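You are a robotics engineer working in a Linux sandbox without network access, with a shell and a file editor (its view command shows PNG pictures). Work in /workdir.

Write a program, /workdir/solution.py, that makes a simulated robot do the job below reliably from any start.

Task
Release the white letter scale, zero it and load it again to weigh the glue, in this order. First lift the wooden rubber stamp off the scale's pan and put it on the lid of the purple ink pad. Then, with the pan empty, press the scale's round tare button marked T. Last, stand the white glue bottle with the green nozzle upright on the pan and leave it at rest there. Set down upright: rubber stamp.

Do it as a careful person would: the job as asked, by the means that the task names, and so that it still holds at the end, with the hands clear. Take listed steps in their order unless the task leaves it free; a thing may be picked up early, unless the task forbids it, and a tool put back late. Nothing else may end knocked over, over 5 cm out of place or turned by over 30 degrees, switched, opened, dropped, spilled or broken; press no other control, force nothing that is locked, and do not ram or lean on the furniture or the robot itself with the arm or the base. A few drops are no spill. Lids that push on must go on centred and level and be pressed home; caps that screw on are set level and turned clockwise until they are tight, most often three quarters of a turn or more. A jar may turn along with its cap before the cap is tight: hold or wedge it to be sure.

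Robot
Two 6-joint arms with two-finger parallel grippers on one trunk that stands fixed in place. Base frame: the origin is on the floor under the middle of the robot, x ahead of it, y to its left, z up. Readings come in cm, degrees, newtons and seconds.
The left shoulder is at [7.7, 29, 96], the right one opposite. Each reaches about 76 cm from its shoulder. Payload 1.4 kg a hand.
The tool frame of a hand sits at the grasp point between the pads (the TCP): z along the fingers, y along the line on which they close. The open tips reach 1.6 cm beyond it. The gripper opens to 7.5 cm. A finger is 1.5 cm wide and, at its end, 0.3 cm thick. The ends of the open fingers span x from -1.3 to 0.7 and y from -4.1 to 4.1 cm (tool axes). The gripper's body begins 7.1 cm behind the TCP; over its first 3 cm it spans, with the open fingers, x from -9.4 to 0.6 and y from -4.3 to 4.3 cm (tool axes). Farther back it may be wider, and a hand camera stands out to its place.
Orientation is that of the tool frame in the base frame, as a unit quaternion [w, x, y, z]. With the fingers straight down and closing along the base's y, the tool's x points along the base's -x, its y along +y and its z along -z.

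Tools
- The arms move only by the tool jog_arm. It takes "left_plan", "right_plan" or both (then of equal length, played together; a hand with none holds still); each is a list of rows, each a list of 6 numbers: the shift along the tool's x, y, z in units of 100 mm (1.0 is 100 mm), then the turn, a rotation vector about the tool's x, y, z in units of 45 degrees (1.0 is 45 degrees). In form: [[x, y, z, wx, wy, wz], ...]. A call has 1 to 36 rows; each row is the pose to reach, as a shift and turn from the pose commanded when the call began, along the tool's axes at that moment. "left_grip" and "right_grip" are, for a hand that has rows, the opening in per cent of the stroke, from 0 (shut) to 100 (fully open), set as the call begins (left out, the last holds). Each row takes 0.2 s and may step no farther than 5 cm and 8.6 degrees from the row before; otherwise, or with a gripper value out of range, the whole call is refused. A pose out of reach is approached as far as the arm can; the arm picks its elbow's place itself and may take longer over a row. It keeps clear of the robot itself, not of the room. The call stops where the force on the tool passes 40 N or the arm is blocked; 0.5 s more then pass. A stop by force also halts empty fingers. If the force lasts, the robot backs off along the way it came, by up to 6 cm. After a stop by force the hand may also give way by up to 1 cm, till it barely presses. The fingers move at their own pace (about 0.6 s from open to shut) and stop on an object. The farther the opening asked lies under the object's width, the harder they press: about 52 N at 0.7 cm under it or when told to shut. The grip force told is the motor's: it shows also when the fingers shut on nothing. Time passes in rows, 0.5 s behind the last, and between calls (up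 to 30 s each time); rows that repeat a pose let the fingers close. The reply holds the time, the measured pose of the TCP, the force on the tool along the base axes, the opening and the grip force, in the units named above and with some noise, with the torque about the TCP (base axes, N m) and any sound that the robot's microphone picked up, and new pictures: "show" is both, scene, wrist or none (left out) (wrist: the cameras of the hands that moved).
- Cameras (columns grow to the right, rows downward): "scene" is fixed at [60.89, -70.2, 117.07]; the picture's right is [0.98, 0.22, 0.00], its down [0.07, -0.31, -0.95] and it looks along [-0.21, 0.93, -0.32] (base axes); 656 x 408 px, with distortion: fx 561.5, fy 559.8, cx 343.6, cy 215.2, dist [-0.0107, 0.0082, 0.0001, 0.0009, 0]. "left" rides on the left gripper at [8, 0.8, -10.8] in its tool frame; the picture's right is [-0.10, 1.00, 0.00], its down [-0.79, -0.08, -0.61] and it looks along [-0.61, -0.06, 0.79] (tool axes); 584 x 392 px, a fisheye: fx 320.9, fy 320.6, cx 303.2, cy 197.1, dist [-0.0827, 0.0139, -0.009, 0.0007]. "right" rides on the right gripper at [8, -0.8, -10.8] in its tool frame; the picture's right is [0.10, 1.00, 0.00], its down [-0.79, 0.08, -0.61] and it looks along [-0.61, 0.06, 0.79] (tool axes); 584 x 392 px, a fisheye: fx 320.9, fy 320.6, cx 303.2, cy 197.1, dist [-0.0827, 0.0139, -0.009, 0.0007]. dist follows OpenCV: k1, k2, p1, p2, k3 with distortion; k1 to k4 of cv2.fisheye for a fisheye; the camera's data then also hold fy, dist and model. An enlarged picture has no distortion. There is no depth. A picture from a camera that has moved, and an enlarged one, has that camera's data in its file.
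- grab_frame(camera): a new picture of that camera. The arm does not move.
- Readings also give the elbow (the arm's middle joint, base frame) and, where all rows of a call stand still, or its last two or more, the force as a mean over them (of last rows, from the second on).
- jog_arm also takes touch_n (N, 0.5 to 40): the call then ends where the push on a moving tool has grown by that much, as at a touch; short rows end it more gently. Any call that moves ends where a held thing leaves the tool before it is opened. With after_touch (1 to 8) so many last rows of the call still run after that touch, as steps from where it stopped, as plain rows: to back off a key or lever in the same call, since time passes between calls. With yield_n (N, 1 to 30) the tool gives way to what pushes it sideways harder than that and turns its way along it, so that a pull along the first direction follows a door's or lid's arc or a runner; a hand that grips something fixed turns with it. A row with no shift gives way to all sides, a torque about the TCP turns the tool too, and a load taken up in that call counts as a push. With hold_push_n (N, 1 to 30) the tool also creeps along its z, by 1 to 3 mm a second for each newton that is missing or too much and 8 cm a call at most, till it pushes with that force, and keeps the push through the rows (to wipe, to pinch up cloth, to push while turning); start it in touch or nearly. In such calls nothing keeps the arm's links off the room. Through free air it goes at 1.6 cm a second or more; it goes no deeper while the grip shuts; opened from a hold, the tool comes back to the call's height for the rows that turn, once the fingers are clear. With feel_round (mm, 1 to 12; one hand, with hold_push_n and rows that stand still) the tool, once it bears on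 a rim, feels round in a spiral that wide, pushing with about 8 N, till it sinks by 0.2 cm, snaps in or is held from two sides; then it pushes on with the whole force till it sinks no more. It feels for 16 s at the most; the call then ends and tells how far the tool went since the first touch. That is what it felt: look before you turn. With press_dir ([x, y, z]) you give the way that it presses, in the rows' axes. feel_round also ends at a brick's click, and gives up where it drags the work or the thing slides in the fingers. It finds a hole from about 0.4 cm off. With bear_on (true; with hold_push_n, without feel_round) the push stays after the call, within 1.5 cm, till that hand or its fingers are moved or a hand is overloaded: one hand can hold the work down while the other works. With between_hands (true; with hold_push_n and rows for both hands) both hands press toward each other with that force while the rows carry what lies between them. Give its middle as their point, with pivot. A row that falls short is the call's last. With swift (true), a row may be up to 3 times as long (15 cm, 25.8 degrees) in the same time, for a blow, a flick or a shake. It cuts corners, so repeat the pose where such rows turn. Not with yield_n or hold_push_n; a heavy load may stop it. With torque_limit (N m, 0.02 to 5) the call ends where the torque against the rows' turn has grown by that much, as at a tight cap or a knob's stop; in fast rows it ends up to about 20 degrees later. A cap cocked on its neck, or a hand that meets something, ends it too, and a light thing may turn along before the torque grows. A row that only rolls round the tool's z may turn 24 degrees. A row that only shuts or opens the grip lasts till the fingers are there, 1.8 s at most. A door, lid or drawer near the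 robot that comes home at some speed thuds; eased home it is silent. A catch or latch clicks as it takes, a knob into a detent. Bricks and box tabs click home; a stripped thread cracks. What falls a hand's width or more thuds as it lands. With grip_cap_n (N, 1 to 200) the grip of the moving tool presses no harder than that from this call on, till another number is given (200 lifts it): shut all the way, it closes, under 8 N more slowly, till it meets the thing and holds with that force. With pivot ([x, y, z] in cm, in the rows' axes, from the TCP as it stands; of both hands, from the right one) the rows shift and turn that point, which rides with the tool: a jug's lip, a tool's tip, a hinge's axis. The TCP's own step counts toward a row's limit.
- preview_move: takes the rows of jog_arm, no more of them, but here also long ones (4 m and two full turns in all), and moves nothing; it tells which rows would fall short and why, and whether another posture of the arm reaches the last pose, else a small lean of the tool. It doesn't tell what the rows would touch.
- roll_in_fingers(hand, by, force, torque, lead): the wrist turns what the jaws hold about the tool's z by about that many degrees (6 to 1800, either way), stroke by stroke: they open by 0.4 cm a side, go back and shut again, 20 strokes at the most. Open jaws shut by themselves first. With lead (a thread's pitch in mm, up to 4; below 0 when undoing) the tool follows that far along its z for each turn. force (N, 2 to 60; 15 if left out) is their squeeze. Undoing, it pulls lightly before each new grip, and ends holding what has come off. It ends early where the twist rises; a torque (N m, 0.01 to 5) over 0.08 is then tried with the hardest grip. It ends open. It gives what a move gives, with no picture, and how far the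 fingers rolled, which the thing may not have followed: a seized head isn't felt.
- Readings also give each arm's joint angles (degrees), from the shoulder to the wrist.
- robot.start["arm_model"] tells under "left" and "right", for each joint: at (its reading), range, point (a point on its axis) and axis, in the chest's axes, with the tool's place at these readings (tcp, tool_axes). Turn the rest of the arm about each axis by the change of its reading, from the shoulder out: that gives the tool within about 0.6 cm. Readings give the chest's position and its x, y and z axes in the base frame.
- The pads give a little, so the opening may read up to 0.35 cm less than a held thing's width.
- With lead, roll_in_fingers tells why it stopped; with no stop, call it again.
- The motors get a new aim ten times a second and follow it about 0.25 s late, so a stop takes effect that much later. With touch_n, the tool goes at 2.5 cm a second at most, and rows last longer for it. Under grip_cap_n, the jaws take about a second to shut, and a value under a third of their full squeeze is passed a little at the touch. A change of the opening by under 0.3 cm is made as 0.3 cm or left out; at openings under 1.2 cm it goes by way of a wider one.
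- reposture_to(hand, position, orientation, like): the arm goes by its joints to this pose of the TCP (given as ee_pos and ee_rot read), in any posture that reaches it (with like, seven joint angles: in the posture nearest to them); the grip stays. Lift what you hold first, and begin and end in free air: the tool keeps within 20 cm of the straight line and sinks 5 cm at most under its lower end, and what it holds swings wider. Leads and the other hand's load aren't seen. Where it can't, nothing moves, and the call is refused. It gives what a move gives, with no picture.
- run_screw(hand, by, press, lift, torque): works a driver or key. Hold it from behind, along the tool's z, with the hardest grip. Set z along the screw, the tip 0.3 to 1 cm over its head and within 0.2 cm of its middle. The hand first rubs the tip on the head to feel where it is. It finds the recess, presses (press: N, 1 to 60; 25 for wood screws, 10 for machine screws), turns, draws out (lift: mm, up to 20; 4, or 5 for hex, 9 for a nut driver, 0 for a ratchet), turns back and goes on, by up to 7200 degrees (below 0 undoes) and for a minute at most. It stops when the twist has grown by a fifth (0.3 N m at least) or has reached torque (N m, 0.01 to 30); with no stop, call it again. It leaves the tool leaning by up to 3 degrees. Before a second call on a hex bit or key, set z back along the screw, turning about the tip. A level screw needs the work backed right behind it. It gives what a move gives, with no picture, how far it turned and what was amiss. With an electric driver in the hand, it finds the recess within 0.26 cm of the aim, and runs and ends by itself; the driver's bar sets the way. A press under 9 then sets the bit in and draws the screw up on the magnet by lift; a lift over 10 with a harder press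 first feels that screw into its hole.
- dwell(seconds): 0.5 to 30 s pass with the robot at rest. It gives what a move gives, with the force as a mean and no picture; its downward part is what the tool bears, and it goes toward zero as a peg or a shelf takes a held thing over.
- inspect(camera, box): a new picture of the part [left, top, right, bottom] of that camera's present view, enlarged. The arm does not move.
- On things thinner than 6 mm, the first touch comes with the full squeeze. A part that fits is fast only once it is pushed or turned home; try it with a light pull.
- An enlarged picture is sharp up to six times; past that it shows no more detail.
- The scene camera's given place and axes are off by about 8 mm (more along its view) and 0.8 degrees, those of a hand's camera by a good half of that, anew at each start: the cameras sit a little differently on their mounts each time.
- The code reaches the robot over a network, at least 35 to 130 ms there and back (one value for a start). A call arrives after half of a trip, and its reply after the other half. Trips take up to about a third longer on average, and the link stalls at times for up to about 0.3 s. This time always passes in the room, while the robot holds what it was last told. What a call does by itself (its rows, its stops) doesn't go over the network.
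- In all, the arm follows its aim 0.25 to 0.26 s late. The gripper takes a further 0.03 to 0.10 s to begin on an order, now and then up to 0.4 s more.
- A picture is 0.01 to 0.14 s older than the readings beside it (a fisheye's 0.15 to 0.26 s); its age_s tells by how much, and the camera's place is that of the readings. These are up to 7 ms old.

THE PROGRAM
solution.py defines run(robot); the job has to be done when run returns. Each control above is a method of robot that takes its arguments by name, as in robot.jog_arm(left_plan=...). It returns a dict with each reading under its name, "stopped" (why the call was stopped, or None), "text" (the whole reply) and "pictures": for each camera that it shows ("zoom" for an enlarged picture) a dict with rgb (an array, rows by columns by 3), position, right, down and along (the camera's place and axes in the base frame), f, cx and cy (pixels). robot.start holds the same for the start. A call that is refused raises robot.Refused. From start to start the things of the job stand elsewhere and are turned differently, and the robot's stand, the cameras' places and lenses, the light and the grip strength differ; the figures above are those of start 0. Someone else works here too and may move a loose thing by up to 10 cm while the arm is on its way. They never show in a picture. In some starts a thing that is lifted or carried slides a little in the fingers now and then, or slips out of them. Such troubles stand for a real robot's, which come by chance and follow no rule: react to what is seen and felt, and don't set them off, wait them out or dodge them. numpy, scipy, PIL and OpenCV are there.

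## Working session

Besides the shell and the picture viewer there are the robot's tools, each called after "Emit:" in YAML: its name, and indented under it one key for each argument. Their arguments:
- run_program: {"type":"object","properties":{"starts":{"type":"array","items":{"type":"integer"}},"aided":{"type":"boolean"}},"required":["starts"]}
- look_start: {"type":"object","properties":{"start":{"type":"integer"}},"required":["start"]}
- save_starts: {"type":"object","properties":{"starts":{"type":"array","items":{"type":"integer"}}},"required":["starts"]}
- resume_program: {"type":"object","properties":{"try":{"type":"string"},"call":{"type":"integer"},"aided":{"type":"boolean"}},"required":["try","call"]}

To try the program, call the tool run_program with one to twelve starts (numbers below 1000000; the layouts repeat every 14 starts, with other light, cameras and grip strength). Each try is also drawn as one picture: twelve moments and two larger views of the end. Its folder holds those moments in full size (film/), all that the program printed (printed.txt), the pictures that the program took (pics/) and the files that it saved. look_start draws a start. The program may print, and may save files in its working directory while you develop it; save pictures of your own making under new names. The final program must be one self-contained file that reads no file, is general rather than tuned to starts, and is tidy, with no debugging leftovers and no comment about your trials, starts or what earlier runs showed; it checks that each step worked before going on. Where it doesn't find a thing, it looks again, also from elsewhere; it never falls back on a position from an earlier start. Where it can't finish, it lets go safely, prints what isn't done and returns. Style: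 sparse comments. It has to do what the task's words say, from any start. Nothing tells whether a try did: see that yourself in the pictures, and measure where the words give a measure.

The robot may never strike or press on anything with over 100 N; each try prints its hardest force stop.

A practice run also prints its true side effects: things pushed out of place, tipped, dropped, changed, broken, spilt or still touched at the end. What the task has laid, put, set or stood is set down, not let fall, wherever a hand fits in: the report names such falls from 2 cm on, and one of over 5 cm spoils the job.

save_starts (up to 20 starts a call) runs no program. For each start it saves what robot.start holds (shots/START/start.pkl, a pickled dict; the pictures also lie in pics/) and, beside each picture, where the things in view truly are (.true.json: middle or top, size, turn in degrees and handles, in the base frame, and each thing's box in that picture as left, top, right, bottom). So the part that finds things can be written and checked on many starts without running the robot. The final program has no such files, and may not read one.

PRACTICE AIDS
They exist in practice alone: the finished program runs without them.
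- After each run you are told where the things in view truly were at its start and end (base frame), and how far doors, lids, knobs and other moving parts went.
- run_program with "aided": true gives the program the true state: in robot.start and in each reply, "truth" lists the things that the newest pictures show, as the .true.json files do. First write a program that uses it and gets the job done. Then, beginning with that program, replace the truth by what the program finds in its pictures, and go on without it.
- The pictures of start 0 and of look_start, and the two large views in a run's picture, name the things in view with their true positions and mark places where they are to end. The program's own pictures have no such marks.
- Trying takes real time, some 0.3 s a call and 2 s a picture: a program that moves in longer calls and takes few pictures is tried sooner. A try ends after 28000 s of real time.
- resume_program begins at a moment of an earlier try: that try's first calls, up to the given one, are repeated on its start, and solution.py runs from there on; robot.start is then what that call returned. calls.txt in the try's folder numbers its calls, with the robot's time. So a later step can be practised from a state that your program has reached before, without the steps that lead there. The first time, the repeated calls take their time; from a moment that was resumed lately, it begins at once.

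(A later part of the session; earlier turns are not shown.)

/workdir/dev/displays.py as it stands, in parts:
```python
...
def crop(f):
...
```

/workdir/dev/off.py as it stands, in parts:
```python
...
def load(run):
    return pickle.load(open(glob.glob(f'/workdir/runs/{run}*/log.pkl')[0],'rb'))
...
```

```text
truly, at the end (base frame, cm): rubber stamp middle [48.2, 19.9, 78.9], turned 35.0 degrees; ink pad middle [48.0, 19.4, 76.6], turned 44.0 degrees; letter scale tare button middle [45.9, -11.4, 77.9], slid to -0.0 (shut 0.0, open 0.2); glue bottle middle [49.8, 0.2, 86.0], turned 31.0 degrees; letter scale pan top [49.4, -0.1, 77.8], turned -45.0 degrees; letter middle [32.5, 53.7, 76.0], its own corners [[21.8, 49.1, 76.0], [29.8, 42.3, 76.0], [43.3, 58.4, 76.0], [35.3, 65.2, 76.0]], 100% lying open; ink pad lid middle [47.9, 19.5, 77.4], turned to -0.0 degrees (shut 0.0, open 125.0); left table drawer middle [25.9, 28.8, 66.4], slid to 0.0 (shut 0.0, open 31.0); long wide paper wedge middle [58.9, 34.4, 76.0], its own corners [[53.6, 33.5, 76.1], [53.7, 31.6, 76.0], [64.2, 36.2, 76.1], [53.6, 33.5, 76.1]], 100% lying open; long thin paper wedge middle [58.5, 33.0, 76.0], its own corners [[53.8, 31.5, 76.0], [54.4, 30.2, 76.0], [63.2, 35.0, 76.0], [62.7, 35.2, 76.0]], 100% lying open; glue nozzle middle [49.8, 0.2, 95.3], turned to 0.0 degrees (shut 0.0, open 180.0); chrysanthemum spray middle [52.4, 41.8, 78.2], turned -45.0 degrees; paper strip middle [58.0, 39.0, 76.0], its own corners [[55.4, 38.8, 76.0], [60.2, 37.8, 76.0], [60.6, 39.5, 76.0], [55.7, 40.1, 76.0]], 100% lying open; paper strip middle [59.9, 36.5, 76.0], its own corners [[57.8, 34.4, 76.0], [57.8, 34.4, 76.0], [61.5, 38.1, 76.0], [59.9, 37.4, 76.0]], 100% lying open; chrysanthemum spray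 middle [55.8, 41.3, 78.0], turned -45.0 degrees; short paper wedge middle [62.7, 39.4, 76.0], its own corners [[60.5, 39.0, 76.0], [60.4, 37.4, 76.1], [65.0, 40.6, 76.1], [60.5, 39.0, 76.0]], 100% lying open
truly, parts that move: letter scale tare button slides from 0 (shut) to 2 (open) mm: -0 at the start, -0 to 2 on the way, -0 at the end; ink pad lid turns from 0 (shut) to 125 (open) degrees: -0 at the start, -0 to -0 on the way, -0 at the end; glue nozzle turns from 0 (shut) to 180 (open) degrees: 0 at the start, 0 to 0 on the way, 0 at the end; left table drawer slides from 0 (shut) to 310 (open) mm: 0 at the start, 0 to 0 on the way, 0 at the end; right table drawer slides from 0 (shut) to 310 (open) mm: 0 at the start, 0 to 0 on the way, 0 at the end
Done.

start 12004: the program ran to its end; ended at 137 s after 131 calls; force stops 0; side effects: none; picture: runs/046_start12004/film.png
truly, at the start (base frame, cm): rubber stamp middle [61.4, -2.1, 79.2], turned 114.0 degrees; ink pad middle [60.6, 15.1, 76.6], turned 121.0 degrees; letter scale tare button middle [49.4, -14.9, 77.9], slid to -0.0 (shut 0.0, open 0.2); glue bottle middle [67.0, 3.9, 84.2], turned -153.0 degrees; letter scale pan top [52.9, -3.7, 77.8], turned -45.0 degrees; letter scale middle [51.6, -4.9, 76.9], turned -45.0 degrees; left table drawer middle [29.5, 25.2, 66.4], slid to 0.0 (shut 0.0, open 31.0); ink pad lid middle [60.5, 15.0, 77.4], turned to -0.0 degrees (shut 0.0, open 125.0); glue nozzle middle [67.0, 3.9, 93.5], turned to 0.0 degrees (shut 0.0, open 180.0); long thin paper wedge middle [62.0, 29.5, 76.0], its own corners [[57.3, 28.0, 76.0], [57.9, 26.7, 76.0], [66.7, 31.5, 76.0], [66.3, 31.7, 76.0]], 100% lying open; long wide paper wedge middle [62.5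, 30.9, 76.0], its own corners [[57.1, 30.0, 76.1], [57.2, 28.1, 76.0], [67.7, 32.6, 76.1], [57.1, 30.0, 76.1]], 100% lying open; letter middle [36.0, 50.2, 76.0], its own corners [[25.3, 45.5, 76.0], [33.3, 38.8, 76.0], [46.8, 54.9, 76.0], [38.8, 61.6, 76.0]], 100% lying open; paper strip middle [61.5, 35.5, 76.0], its own corners [[58.9, 35.3, 76.0], [63.7, 34.3, 76.0], [64.1, 36.0, 76.0], [59.2, 36.5, 76.0]], 100% lying open; paper strip middle [63.4, 32.9, 76.0], its own corners [[61.4, 30.9, 76.0], [61.4, 30.9, 76.0], [65.1, 34.6, 76.0], [63.4, 33.9, 76.0]], 100% lying open
truly, at the end (base frame, cm): rubber stamp middle [61.2, 15.1, 78.9], turned 104.0 degrees; ink pad middle [60.6, 15.1, 76.6], turned 121.0 degrees; letter scale tare button middle [49.4, -14.9, 77.9], slid to -0.0 (shut 0.0, open 0.2); glue bottle middle [53.7, -3.2, 86.0], turned -151.0 degrees; letter scale pan top [52.9, -3.7, 77.8], turned -45.0 degrees; letter middle [36.0, 50.2, 76.0], its own corners [[25.3, 45.5, 76.0], [33.3, 38.8, 76.0], [46.8, 54.9, 76.0], [38.8, 61.6, 76.0]], 100% lying open; left table drawer middle [29.5, 25.2, 66.4], slid to 0.0 (shut 0.0, open 31.0); glue nozzle middle [53.7, -3.2, 95.3], turned to 0.0 degrees (shut 0.0, open 180.0); chrysanthemum spray middle [55.9, 38.3, 78.2], turned -45.0 degrees; long wide paper wedge middle [62.5, 30.9, 76.0], its own corners [[57.1, 30.0, 76.1], [57.2, 28.1, 76.0], [67.7, 32.6, 76.1], [57.1, 30.0, 76.1]], 100% lying open; long thin paper wedge middle [62.0, 29.5, 76.0], its own corners [[57.3, 28.0, 76.0], [57.9, 26.7, 76.0], [66.7, 31.5, 76.0], [66.3, 31.7, 76.0]], 100% lying open; paper strip middle [61.5, 35.5, 76.0], its own corners [[58.9, 35.3, 76.0], [63.7, 34.3, 76.0], [64.1, 36.0, 76.0], [59.2, 36.5, 76.0]],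 100% lying open; paper scrap middle [62.7, 33.4, 76.0], its own corners [[61.9, 33.1, 76.0], [62.0, 31.9, 76.0], [63.4, 34.1, 76.0], [63.4, 34.2, 76.0]], 100% lying open; letter scale middle [51.6, -4.9, 76.9], turned -45.0 degrees
truly, parts that move: letter scale tare button slides from 0 (shut) to 2 (open) mm: -0 at the start, -0 to 2 on the way, -0 at the end; left table drawer slides from 0 (shut) to 310 (open) mm: 0 at the start, 0 to 0 on the way, 0 at the end; ink pad lid turns from 0 (shut) to 125 (open) degrees: -0 at the start, -0 to -0 on the way, -0 at the end; glue nozzle turns from 0 (shut) to 180 (open) degrees: 0 at the start, 0 to 0 on the way, 0 at the end; right table drawer slides from 0 (shut) to 310 (open) mm: 0 at the start, 0 to 0 on the way, 0 at the end
Done.

start 12005: the program ran to its end; ended at 141 s after 134 calls; force stops 0; side effects: none; picture: runs/046_start12005/film.png
truly, at the start (base frame, cm): rubber stamp middle [57.8, 6.6, 79.2], turned -141.0 degrees; ink pad middle [55.2, 22.7, 76.6], turned 128.0 degrees; letter scale tare button middle [49.4, -7.8, 77.9], slid to -0.0 (shut 0.0, open 0.2); glue bottle middle [67.9, 12.8, 84.2], turned 161.0 degrees; letter scale pan top [52.9, 3.4, 77.8], turned -45.0 degrees; ink pad lid middle [55.1, 22.6, 77.4], turned to -0.0 degrees (shut 0.0, open 125.0); letter scale middle [51.6, 2.1, 76.9], turned -45.0 degrees; left table drawer middle [29.4, 32.3, 66.4], slid to 0.0 (shut 0.0, open 31.0); glue nozzle middle [67.9, 12.8, 93.5], turned to 0.0 degrees (shut 0.0, open 180.0); long thin paper wedge middle [62.0, 36.5, 76.0], its own corners [[57.3, 35.1, 76.0], [57.9, 33.8, 76.0], [66.7, 38.5, 76.0], [66.3, 38.8, 76.0]], 100% lying open; long wide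 paper wedge middle [62.5, 37.9, 76.0], its own corners [[57.1, 37.1, 76.1], [57.2, 35.2, 76.0], [67.7, 39.7, 76.1], [57.1, 37.1, 76.1]], 100% lying open; paper strip middle [63.4, 40.0, 76.0], its own corners [[61.4, 38.0, 76.0], [61.4, 38.0, 76.0], [65.1, 41.6, 76.0], [63.4, 40.9, 76.0]], 100% lying open; paper strip middle [61.5, 42.6, 76.0], its own corners [[58.9, 42.4, 76.0], [63.7, 41.4, 76.0], [64.1, 43.1, 76.0], [59.2, 43.6, 76.0]], 100% lying open; letter middle [36.0, 57.3, 76.0], its own corners [[25.3, 52.6, 76.0], [33.3, 45.9, 76.0], [46.8, 62.0, 76.0], [38.8, 68.7, 76.0]], 100% lying open; chrysanthemum spray middle [55.9, 45.4, 78.2], turned -45.0 degrees; short paper wedge middle [66.2, 43.0, 76.0], its own corners [[64.0, 42.6, 76.0], [63.9, 41.0, 76.1], [68.5, 44.1, 76.1], [64.0, 42.6, 76.0]], 100% lying open
truly, at the end (base frame, cm): rubber stamp middle [55.6, 22.7, 78.9], turned -127.0 degrees; ink pad middle [55.2, 22.7, 76.6], turned 128.0 degrees; letter scale tare button middle [49.4, -7.8, 77.9], slid to -0.0 (shut 0.0, open 0.2); glue bottle middle [53.5, 3.1, 86.0], turned 162.0 degrees; letter scale pan top [52.9, 3.4, 77.8], turned -45.0 degrees; left table drawer middle [29.4, 32.3, 66.4], slid to 0.0 (shut 0.0, open 31.0); letter middle [36.0, 57.3, 76.0], its own corners [[25.3, 52.6, 76.0], [33.3, 45.9, 76.0], [46.8, 62.0, 76.0], [38.8, 68.7, 76.0]], 100% lying open; ink pad lid middle [55.1, 22.6, 77.4], turned to -0.0 degrees (shut 0.0, open 125.0); glue nozzle middle [53.5, 3.1, 95.3], turned to 0.0 degrees (shut 0.0, open 180.0); long wide paper wedge middle [62.5, 37.9, 76.0], its own corners [[57.1, 37.1, 76.1], [57.2, 35.2, 76.0], [67.7, 39.7, 76.1], [57.1, 37.1, 76.1]], 100% lying open; long thin paper wedge middle [62.0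, 36.5, 76.0], its own corners [[57.3, 35.1, 76.0], [57.9, 33.8, 76.0], [66.7, 38.5, 76.0], [66.3, 38.8, 76.0]], 100% lying open
truly, parts that move: letter scale tare button slides from 0 (shut) to 2 (open) mm: -0 at the start, -0 to 2 on the way, -0 at the end; ink pad lid turns from 0 (shut) to 125 (open) degrees: -0 at the start, -0 to -0 on the way, -0 at the end; left table drawer slides from 0 (shut) to 310 (open) mm: 0 at the start, 0 to 0 on the way, 0 at the end; glue nozzle turns from 0 (shut) to 180 (open) degrees: 0 at the start, 0 to 0 on the way, 0 at the end; right table drawer slides from 0 (shut) to 310 (open) mm: 0 at the start, 0 to 0 on the way, 0 at the end
Done.

start 12006: the program ran to its end; ended at 154 s after 148 calls; force stops 0; side effects: none; picture: runs/046_start12006/film.png
truly, at the start (base frame, cm): rubber stamp middle [46.9, 7.5, 79.2], turned -151.0 degrees; ink pad middle [56.8, 18.7, 76.6], turned 158.0 degrees; letter scale tare button middle [45.9, -11.4, 77.9], slid to -0.0 (shut 0.0, open 0.2); glue bottle middle [66.6, 11.2, 84.2], turned -21.0 degrees; letter scale pan top [49.4, -0.1, 77.8], turned -45.0 degrees; letter scale middle [48.1, -1.4, 76.9], turned -45.0 degrees; ink pad lid middle [56.8, 18.5, 77.4], turned to -0.0 degrees (shut 0.0, open 125.0); left table drawer middle [25.9, 28.8, 66.4], slid to 0.0 (shut 0.0, open 31.0); glue nozzle middle [66.6, 11.2, 93.5], turned to 0.0 degrees (shut 0.0, open 180.0); long thin paper wedge middle [58.5, 33.0, 76.0], its own corners [[53.8, 31.5, 76.0], [54.4, 30.3, 76.0], [63.1, 35.0, 76.0], [62.7, 35.2, 76.0]], 100% lying open; long wide paper wedge middle [58.9, 34.4, 76.0], its own corners [[53.6, 33.5, 76.1], [53.7, 31.6, 76.0], [64.2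, 36.2, 76.1], [53.6, 33.5, 76.1]], 100% lying open; paper strip middle [59.9, 36.5, 76.0], its own corners [[57.8, 34.5, 76.0], [57.8, 34.5, 76.0], [61.5, 38.1, 76.0], [59.9, 37.4, 76.0]], 100% lying open; paper strip middle [58.0, 39.1, 76.0], its own corners [[55.4, 38.8, 76.0], [60.2, 37.9, 76.0], [60.6, 39.5, 76.0], [55.7, 40.1, 76.0]], 100% lying open
truly, at the end (base frame, cm): rubber stamp middle [57.2, 18.7, 78.9], turned -131.0 degrees; ink pad middle [56.8, 18.7, 76.6], turned 158.0 degrees; letter scale tare button middle [45.9, -11.4, 77.9], slid to -0.0 (shut 0.0, open 0.2); glue bottle middle [50.5, -1.1, 86.0], turned -23.0 degrees; letter scale pan top [49.4, -0.1, 77.8], turned -45.0 degrees; left table drawer middle [25.9, 28.8, 66.4], slid to 0.0 (shut 0.0, open 31.0); letter middle [32.5, 53.8, 76.0], its own corners [[21.7, 49.1, 76.0], [29.8, 42.3, 76.0], [43.3, 58.4, 76.0], [35.2, 65.2, 76.0]], 100% lying open; glue nozzle middle [50.5, -1.1, 95.3], turned to 0.0 degrees (shut 0.0, open 180.0); long wide paper wedge middle [58.9, 34.4, 76.0], its own corners [[53.6, 33.5, 76.1], [53.7, 31.6, 76.0], [64.2, 36.2, 76.1], [53.6, 33.5, 76.1]], 100% lying open; long thin paper wedge middle [58.5, 33.0, 76.0], its own corners [[53.8, 31.5, 76.0], [54.4, 30.3, 76.0], [63.1, 35.0, 76.0], [62.7, 35.2, 76.0]], 100% lying open; ink pad lid middle [56.8, 18.5, 77.4], turned to -0.0 degrees (shut 0.0, open 125.0); paper strip middle [58.0, 39.1, 76.0], its own corners [[55.4, 38.8, 76.0], [60.2, 37.9, 76.0], [60.6, 39.5, 76.0], [55.7, 40.1, 76.0]], 100% lying open; chrysanthemum spray middle [52.3, 41.9, 78.2], turned -45.0 degrees; paper strip middle [59.9, 36.5, 76.0], its own corners [[57.8, 34.5, 76.0], [57.8, 34.5, 76.0], [61.5, 38.1, 76.0], [59.9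, 37.4, 76.0]], 100% lying open; chrysanthemum spray middle [55.8, 41.3, 78.0], turned -45.0 degrees; short paper wedge middle [62.7, 39.4, 76.0], its own corners [[60.5, 39.1, 76.0], [60.4, 37.4, 76.1], [65.0, 40.6, 76.1], [60.5, 39.1, 76.0]], 100% lying open
truly, parts that move: letter scale tare button slides from 0 (shut) to 2 (open) mm: -0 at the start, -0 to 2 on the way, -0 at the end; ink pad lid turns from 0 (shut) to 125 (open) degrees: -0 at the start, -0 to -0 on the way, -0 at the end; left table drawer slides from 0 (shut) to 310 (open) mm: 0 at the start, 0 to 0 on the way, 0 at the end; glue nozzle turns from 0 (shut) to 180 (open) degrees: 0 at the start, 0 to 0 on the way, 0 at the end; right table drawer slides from 0 (shut) to 310 (open) mm: 0 at the start, 0 to 0 on the way, 0 at the end
Setback: the stamp has moved.
Done.

start 12007: the program ran to its end; ended at 116 s after 113 calls; force stops 0; side effects: none; picture: runs/046_start12007/film.png
truly, at the start (base frame, cm): rubber stamp middle [60.5, -1.7, 79.2], turned -90.0 degrees; ink pad middle [59.2, 14.9, 76.6], turned 42.0 degrees; letter scale tare button middle [49.4, -14.9, 77.9], slid to -0.0 (shut 0.0, open 0.2); glue bottle middle [64.8, 5.3, 84.2], turned -143.0 degrees; letter scale pan top [52.9, -3.7, 77.8], turned -45.0 degrees; letter scale middle [51.6, -4.9, 76.9], turned -45.0 degrees; left table drawer middle [29.5, 25.2, 66.4], slid to 0.0 (shut 0.0, open 31.0); ink pad lid middle [59.1, 15.0, 77.4], turned to -0.0 degrees (shut 0.0, open 125.0); glue nozzle middle [64.8, 5.3, 93.5], turned to 0.0 degrees (shut 0.0, open 180.0); long thin paper wedge middle [62.0, 29.5, 76.0], its own corners [[57.3, 28.0, 76.0], [57.9, 26.7, 76.0], [66.7, 31.5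, 76.0], [66.3, 31.7, 76.0]], 100% lying open; long wide paper wedge middle [62.5, 30.9, 76.0], its own corners [[57.1, 30.0, 76.1], [57.2, 28.1, 76.0], [67.7, 32.6, 76.1], [57.1, 30.0, 76.1]], 100% lying open; letter middle [36.0, 50.2, 76.0], its own corners [[25.3, 45.5, 76.0], [33.3, 38.8, 76.0], [46.8, 54.9, 76.0], [38.8, 61.6, 76.0]], 100% lying open; paper scrap middle [62.7, 33.4, 76.0], its own corners [[61.9, 33.1, 76.0], [62.0, 31.9, 76.0], [63.4, 34.1, 76.0], [63.4, 34.2, 76.0]], 100% lying open; paper strip middle [61.5, 35.5, 76.0], its own corners [[58.9, 35.3, 76.0], [63.7, 34.3, 76.0], [64.1, 36.0, 76.0], [59.2, 36.5, 76.0]], 100% lying open; paper strip middle [63.4, 32.9, 76.0], its own corners [[61.4, 30.9, 76.0], [61.4, 30.9, 76.0], [65.1, 34.6, 76.0], [63.4, 33.9, 76.0]], 100% lying open; paper scrap middle [64.2, 32.1, 76.0], its own corners [[63.5, 31.9, 76.0], [63.5, 31.9, 76.0], [64.8, 31.9, 76.0], [64.0, 32.7, 76.0]], 100% lying open
truly, at the end (base frame, cm): rubber stamp middle [59.2, 15.0, 78.9], turned -156.0 degrees; ink pad middle [59.3, 14.9, 76.6], turned 42.0 degrees; letter scale tare button middle [49.4, -14.9, 77.9], slid to -0.0 (shut 0.0, open 0.2); glue bottle middle [53.4, -3.2, 86.0], turned -142.0 degrees; letter scale pan top [52.9, -3.7, 77.8], turned -45.0 degrees; letter middle [36.0, 50.2, 76.0], its own corners [[25.3, 45.5, 76.0], [33.3, 38.8, 76.0], [46.8, 54.9, 76.0], [38.8, 61.6, 76.0]], 100% lying open; left table drawer middle [29.5, 25.2, 66.4], slid to 0.0 (shut 0.0, open 31.0); glue nozzle middle [53.4, -3.2, 95.3], turned to 0.0 degrees (shut 0.0, open 180.0); chrysanthemum spray middle [55.9, 38.3, 78.2], turned -45.0 degrees; long wide paper wedge middle [62.5, 30.9, 76.0], its own corners [[57.1, 30.0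, 76.1], [57.2, 28.1, 76.0], [67.7, 32.6, 76.1], [57.1, 30.0, 76.1]], 100% lying open; long thin paper wedge middle [62.0, 29.5, 76.0], its own corners [[57.3, 28.0, 76.0], [57.9, 26.7, 76.0], [66.7, 31.5, 76.0], [66.3, 31.7, 76.0]], 100% lying open; paper strip middle [61.5, 35.5, 76.0], its own corners [[58.9, 35.3, 76.0], [63.7, 34.3, 76.0], [64.1, 36.0, 76.0], [59.2, 36.5, 76.0]], 100% lying open; ink pad lid middle [59.1, 15.0, 77.4], turned to -0.0 degrees (shut 0.0, open 125.0); paper scrap middle [62.7, 33.4, 76.0], its own corners [[61.9, 33.1, 76.0], [62.0, 31.9, 76.0], [63.4, 34.1, 76.0], [63.4, 34.2, 76.0]], 100% lying open; letter scale middle [51.6, -4.9, 76.9], turned -45.0 degrees; paper strip middle [63.4, 32.9, 76.0], its own corners [[61.4, 30.9, 76.0], [61.4, 30.9, 76.0], [65.1, 34.6, 76.0], [63.4, 33.9, 76.0]], 100% lying open
truly, parts that move: letter scale tare button slides from 0 (shut) to 2 (open) mm: -0 at the start, -0 to 2 on the way, -0 at the end; left table drawer slides from 0 (shut) to 310 (open) mm: 0 at the start, 0 to 0 on the way, 0 at the end; ink pad lid turns from 0 (shut) to 125 (open) degrees: -0 at the start, -0 to -0 on the way, -0 at the end; glue nozzle turns from 0 (shut) to 180 (open) degrees: 0 at the start, 0 to 0 on the way, 0 at the end; right table drawer slides from 0 (shut) to 310 (open) mm: 0 at the start, 0 to 0 on the way, 0 at the end
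Done.

start 12008: the program ran to its end; ended at 176 s after 164 calls; force stops 0; side effects: none; picture: runs/046_start12008/film.png
truly, at the start (base frame, cm): rubber stamp middle [62.4, -3.0, 79.2], turned 34.0 degrees; ink pad middle [61.9, 21.8, 76.6], turned -48.0 degrees; letter scale tare button middle [53.0, -11.4, 77.9], slid to -0.0 (shut 0.0, open 0.2); glue bottle middle [69.8, 9.7, 84.2], turned -75.0 degrees; letter scale pan top [56.4, -0.1, 77.8], turned -45.0 degrees; letter scale middle [55.2, -1.4, 76.9], turned -45.0 degrees; left table drawer middle [33.0, 28.8, 66.4], slid to 0.0 (shut 0.0, open 31.0)
truly, at the end (base frame, cm): rubber stamp middle [62.3, 21.9, 78.9], turned 50.0 degrees; ink pad middle [61.9, 21.8, 76.6], turned -48.0 degrees; letter scale tare button middle [53.0, -11.4, 77.9], slid to -0.0 (shut 0.0, open 0.2); glue bottle middle [57.6, -0.5, 86.0], turned -72.0 degrees; letter scale pan top [56.4, -0.1, 77.8], turned -45.0 degrees; letter middle [39.6, 53.8, 76.0], its own corners [[28.8, 49.1, 76.0], [36.9, 42.3, 76.0], [50.3, 58.4, 76.0], [42.3, 65.2, 76.0]], 100% lying open; left table drawer middle [33.0, 28.8, 66.4], slid to 0.0 (shut 0.0, open 31.0); ink pad lid middle [62.0, 21.9, 77.4], turned to -0.0 degrees (shut 0.0, open 125.0); long wide paper wedge middle [66.0, 34.4, 76.0], its own corners [[60.7, 33.5, 76.1], [60.7, 31.6, 76.0], [71.3, 36.2, 76.1], [60.7, 33.5, 76.1]], 100% lying open; glue nozzle middle [57.6, -0.5, 95.3], turned to 0.0 degrees (shut 0.0, open 180.0); long thin paper wedge middle [65.6, 33.0, 76.0], its own corners [[60.8, 31.5, 76.0], [61.5, 30.3, 76.0], [70.2, 35.0, 76.0], [69.8, 35.2, 76.0]], 100% lying open; chrysanthemum spray middle [59.4, 41.9, 78.2],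 turned -45.0 degrees
truly, parts that move: letter scale tare button slides from 0 (shut) to 2 (open) mm: -0 at the start, -0 to 2 on the way, -0 at the end; left table drawer slides from 0 (shut) to 310 (open) mm: 0 at the start, 0 to 0 on the way, 0 at the end; ink pad lid turns from 0 (shut) to 125 (open) degrees: -0 at the start, -0 to -0 on the way, -0 at the end; glue nozzle turns from 0 (shut) to 180 (open) degrees: 0 at the start, 0 to 0 on the way, 0 at the end; right table drawer slides from 0 (shut) to 310 (open) mm: 0 at the start, 0 to 0 on the way, 0 at the end
Setback: the hand did not get round the bottle.
Done.

start 12009: the program ran to its end; ended at 162 s after 149 calls; force stops 0; side effects: none; picture: runs/046_start12009/film.png
truly, at the start (base frame, cm): rubber stamp middle [47.4, 5.4, 79.2], turned 126.0 degrees; ink pad middle [56.5, 21.0, 76.6], turned -42.0 degrees; letter scale tare button middle [45.9, -11.4, 77.9], slid to -0.0 (shut 0.0, open 0.2); glue bottle middle [63.6, 10.7, 84.2], turned 30.0 degrees; letter scale pan top [49.4, -0.1, 77.8], turned -45.0 degrees; letter scale middle [48.1, -1.4, 76.9], turned -45.0 degrees; glue nozzle middle [63.6, 10.7, 93.5], turned to 0.0 degrees (shut 0.0, open 180.0); left table drawer middle [25.9, 28.8, 66.4], slid to 0.0 (shut 0.0, open 31.0); ink pad lid middle [56.6, 21.1, 77.4], turned to -0.0 degrees (shut 0.0, open 125.0)
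truly, at the end (base frame, cm): rubber stamp middle [57.1, 21.0, 78.9], turned 139.0 degrees; ink pad middle [56.5, 21.0, 76.6], turned -42.0 degrees; letter scale tare button middle [45.9, -11.4, 77.9], slid to -0.0 (shut 0.0, open 0.2); glue bottle middle [49.3, 0.0, 86.0], turned 28.0 degrees; letter scale pan top [49.3, -0.2, 77.8], turned -45.0 degrees; letter middle [32.5, 53.7, 76.0], its own corners [[21.8, 49.1, 76.0], [29.8, 42.3, 76.0], [43.3, 58.4, 76.0], [35.3, 65.2, 76.0]], 100% lying open; left table drawer middle [25.9, 28.8, 66.4], slid to 0.0 (shut 0.0, open 31.0); glue nozzle middle [49.3, 0.0, 95.3], turned to 0.2 degrees (shut 0.0, open 180.0); long wide paper wedge middle [58.9, 34.4, 76.0], its own corners [[53.6, 33.5, 76.1], [53.7, 31.6, 76.0], [64.2, 36.2, 76.1], [53.6, 33.5, 76.1]], 100% lying open; ink pad lid middle [56.6, 21.1, 77.4], turned to -0.0 degrees (shut 0.0, open 125.0); long thin paper wedge middle [58.5, 33.0, 76.0], its own corners [[53.8, 31.5, 76.0], [54.4, 30.2, 76.0], [63.2, 35.0, 76.0], [62.7, 35.2, 76.0]], 100% lying open; chrysanthemum spray middle [52.4, 41.8, 78.2], turned -45.0 degrees; paper strip middle [58.0, 39.0, 76.0], its own corners [[55.4, 38.8, 76.0], [60.2, 37.8, 76.0], [60.6, 39.5, 76.0], [55.7, 40.1, 76.0]], 100% lying open; paper strip middle [59.9, 36.5, 76.0], its own corners [[57.8, 34.4, 76.0], [57.8, 34.4, 76.0], [61.5, 38.1, 76.0], [59.9, 37.4, 76.0]], 100% lying open; chrysanthemum spray middle [55.8, 41.3, 78.0], turned -45.0 degrees; letter scale middle [48.1, -1.4, 76.9], turned -45.0 degrees
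truly, parts that move: letter scale tare button slides from 0 (shut) to 2 (open) mm: -0 at the start, -0 to 2 on the way, -0 at the end; glue nozzle turns from 0 (shut) to 180 (open) degrees: 0 at the start, 0 to 0.3 on the way, 0.2 at the end; left table drawer slides from 0 (shut) to 310 (open) mm: 0 at the start, 0 to 0 on the way, 0 at the end; ink pad lid turns from 0 (shut) to 125 (open) degrees: -0 at the start, -0 to -0 on the way, -0 at the end; right table drawer slides from 0 (shut) to 310 (open) mm: 0 at the start, 0 to 0 on the way, 0 at the end
Setback: the bottle has slipped.
Done.

start 12010: the program ran to its end; ended at 144 s after 146 calls; force stops 0; side effects: none; picture: runs/046_start12010/film.png
truly, at the start (base frame, cm): rubber stamp middle [59.1, -4.1, 79.2], turned -132.0 degrees; ink pad middle [60.8, 15.8, 76.6], turned -46.0 degrees; letter scale tare button middle [49.4, -14.9, 77.9], slid to -0.0 (shut 0.0, open 0.2); glue bottle middle [67.9, 2.8, 84.2], turned 39.0 degrees; letter scale pan top [52.9, -3.7, 77.8], turned -45.0 degrees; letter scale middle [51.6, -4.9, 76.9], turned -45.0 degrees; left table drawer middle [29.5, 25.2, 66.4], slid to 0.0 (shut 0.0, open 31.0); ink pad lid middle [60.9, 16.0, 77.4], turned to -0.0 degrees (shut 0.0, open 125.0); glue nozzle middle [67.9, 2.8, 93.5], turned to 0.0 degrees (shut 0.0, open 180.0); long thin paper wedge middle [62.1, 29.4, 76.0], its own corners [[57.3, 28.0, 76.0], [57.9, 26.7, 76.0], [66.7, 31.4, 76.0], [66.3, 31.7, 76.0]], 100% lying open; long wide paper wedge middle [62.5, 30.8, 76.0], its own corners [[57.1, 30.0, 76.1], [57.2, 28.1, 76.0], [67.8, 32.6, 76.1], [57.1, 30.0, 76.1]], 100% lying open
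truly, at the end (base frame, cm): rubber stamp middle [61.1, 15.7, 78.9], turned -136.0 degrees; ink pad middle [60.7, 15.8, 76.6], turned -46.0 degrees; letter scale tare button middle [49.4, -14.9, 77.9], slid to -0.0 (shut 0.0, open 0.2); glue bottle middle [53.5, -3.4, 86.0], turned 39.0 degrees; letter scale pan top [52.9, -3.7, 77.8], turned -45.0 degrees; letter middle [36.1, 50.2, 76.0], its own corners [[25.3, 45.5, 76.0], [33.3, 38.8, 76.0], [46.8, 54.9, 76.0], [38.8, 61.6, 76.0]], 100% lying open; left table drawer middle [29.5, 25.2, 66.4], slid to 0.0 (shut 0.0, open 31.0); glue nozzle middle [53.5, -3.4, 95.3], turned to 0.0 degrees (shut 0.0, open 180.0); chrysanthemum spray middle [55.9, 38.3, 78.2], turned -45.0 degrees; long wide paper wedge middle [62.5, 30.8, 76.0], its own corners [[57.1, 30.0, 76.1], [57.2, 28.1, 76.0], [67.8, 32.6, 76.1], [57.1, 30.0, 76.1]], 100% lying open; letter scale middle [51.6, -4.9, 76.9], turned -45.0 degrees; long thin paper wedge middle [62.1, 29.4, 76.0], its own corners [[57.3, 28.0, 76.0], [57.9, 26.7, 76.0], [66.7, 31.4, 76.0], [66.3, 31.7, 76.0]], 100% lying open; paper strip middle [61.5, 35.5, 76.0], its own corners [[58.9, 35.3, 76.0], [63.7, 34.3, 76.0], [64.1, 36.0, 76.0], [59.2, 36.5, 76.0]], 100% lying open; paper scrap middle [62.7, 33.3, 76.0], its own corners [[61.9, 33.1, 76.0], [62.0, 31.9, 76.0], [63.4, 34.1, 76.0], [63.4, 34.2, 76.0]], 100% lying open; paper strip middle [63.4, 32.9, 76.0], its own corners [[61.4, 30.9, 76.0], [61.4, 30.9, 76.0], [65.1, 34.5, 76.0], [63.4, 33.8, 76.0]], 100% lying open; chrysanthemum spray middle [59.3, 37.8, 78.0], turned -45.0 degrees
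truly, parts that move: letter scale tare button slides from 0 (shut) to 2 (open) mm: -0 at the start, -0 to 2 on the way, -0 at the end; left table drawer slides from 0 (shut) to 310 (open) mm: 0 at the start, 0 to 0 on the way, 0 at the end; ink pad lid turns from 0 (shut) to 125 (open) degrees: -0 at the start, -0 to -0 on the way, -0 at the end; glue nozzle turns from 0 (shut) to 180 (open) degrees: 0 at the start, 0 to 0 on the way, 0 at the end; right table drawer slides from 0 (shut) to 310 (open) mm: 0 at the start, 0 to 0 on the way, 0 at the end
Setback: the stamp is not where it was.
Done.

start 12011: the program ran to its end; ended at 140 s after 131 calls; force stops 0; side effects: none; picture: runs/046_start12011/film.png
truly, at the start (base frame, cm): rubber stamp middle [60.0, 6.8, 79.2], turned -19.0 degrees; ink pad middle [62.9, 17.9, 76.6], turned -77.0 degrees; letter scale tare button middle [49.4, -7.8, 77.9], slid to -0.0 (shut 0.0, open 0.2); glue bottle middle [71.9, 5.2, 84.2], turned -55.0 degrees; letter scale pan top [52.9, 3.4, 77.8], turned -45.0 degrees; letter scale middle [51.6, 2.1, 76.9], turned -45.0 degrees; left table drawer middle [29.4, 32.3, 66.4], slid to 0.0 (shut 0.0, open 31.0); ink pad lid middle [63.0, 18.0, 77.4], turned to -0.0 degrees (shut 0.0, open 125.0); glue nozzle middle [71.9, 5.2, 93.5], turned to 0.0 degrees (shut 0.0, open 180.0); long thin paper wedge middle [62.0, 36.5, 76.0], its own corners [[57.3, 35.1, 76.0], [57.9, 33.8, 76.0], [66.7, 38.5, 76.0], [66.3, 38.8, 76.0]], 100% lying open; long wide paper wedge middle [62.5, 37.9, 76.0], its own corners [[57.1, 37.1, 76.1], [57.2, 35.2, 76.0], [67.7, 39.7, 76.1], [57.1, 37.1, 76.1]], 100% lying open
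truly, at the end (base frame, cm): rubber stamp middle [63.2, 17.8, 78.9], turned -12.0 degrees; ink pad middle [62.8, 17.9, 76.6], turned -77.0 degrees; letter scale tare button middle [49.4, -7.8, 77.9], slid to -0.0 (shut 0.0, open 0.2); glue bottle middle [53.5, 3.1, 86.0], turned -42.0 degrees; letter scale pan top [52.9, 3.4, 77.8], turned -45.0 degrees; left table drawer middle [29.4, 32.3, 66.4], slid to 0.0 (shut 0.0, open 31.0); letter middle [36.0, 57.3, 76.0], its own corners [[25.3, 52.6, 76.0], [33.3, 45.9, 76.0], [46.8, 62.0, 76.0], [38.8, 68.7, 76.0]], 100% lying open; glue nozzle middle [53.5, 3.1, 95.3], turned to 0.0 degrees (shut 0.0, open 180.0); long wide paper wedge middle [62.5, 37.9, 76.0], its own corners [[57.1, 37.1, 76.1], [57.2, 35.2, 76.0], [67.7, 39.7, 76.1], [57.1, 37.1, 76.1]], 100% lying open; long thin paper wedge middle [62.0, 36.5, 76.0], its own corners [[57.3, 35.1, 76.0], [57.9, 33.8, 76.0], [66.7, 38.5, 76.0], [66.3, 38.8, 76.0]], 100% lying open; paper strip middle [61.5, 42.6, 76.0], its own corners [[58.9, 42.4, 76.0], [63.7, 41.4, 76.0], [64.1, 43.1, 76.0], [59.2, 43.6, 76.0]], 100% lying open; chrysanthemum spray middle [55.9, 45.4, 78.2], turned -45.0 degrees; ink pad lid middle [63.0, 18.0, 77.4], turned to -0.0 degrees (shut 0.0, open 125.0)
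truly, parts that move: letter scale tare button slides from 0 (shut) to 2 (open) mm: -0 at the start, -0 to 2 on the way, -0 at the end; left table drawer slides from 0 (shut) to 310 (open) mm: 0 at the start, 0 to 0 on the way, 0 at the end; ink pad lid turns from 0 (shut) to 125 (open) degrees: -0 at the start, -0 to -0 on the way, -0 at the end; glue nozzle turns from 0 (shut) to 180 (open) degrees: 0 at the start, 0 to 0 on the way, 0 at the end; right table drawer slides from 0 (shut) to 310 (open) mm: 0 at the start, 0 to 0 on the way, 0 at the end
Setback: the stamp has moved.
Done.
```

```bash
cd /workdir && cat > dev/ends.py <<'E'
import glob,sys,json,importlib.util,numpy as np
from PIL import Image, ImageDraw
ds=sorted(glob.glob(f'/workdir/runs/{sys.argv[1]}_start*'))
M=Image.new('RGB',(4*400,330*((len(ds)+3)//4)))
for i,d in enumerate(ds):
    f=sorted(glob.glob(d+'/pics/*scene.png'))[-1]; j=json.load(open(f[:-4]+'.json'))
    im=Image.open(f).convert('RGB')
    c,r,dn,al=[np.array(j[k],float) for k in ('position','right','down','along')]
    v=np.array([53,1,84.])-c; x=j['cx']+j.get('f',j.get('fx'))*v@r/(v@al); y=j['cy']+j.get('f',j.get('fx'))*v@dn/(v@al)
    h=j.get('f',j.get('fx'))*21/(v@al)
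    t=im.crop((int(x-h),int(y-.825*h),int(x+h),int(y+.825*h))).resize((400,330),Image.LANCZOS)
    ImageDraw.Draw(t).text((3,3),d.split('start')[-1],fill=(255,0,0)); M.paste(t,((i%4)*400,(i//4)*330))
M.save('/workdir/dev/ends.png')
E
cat runs/046_start12000/pics/000_scene.json | head -c 600; python3 dev/ends.py 046
```

```text
{"position": [99.87, -48.18, 119.51], "right": [0.6705, 0.7419, 0.0], "down": [0.2713, -0.2452, -0.9308], "along": [-0.6905, 0.6241, -0.3656], "f": 561.5, "cx": 343.6, "cy": 215.2, "fy": 559.8, "dist": [-0.0107, 0.0082, 0.0001, 0.0009, 0], "model": "radial", "age_s": 0.084}
```

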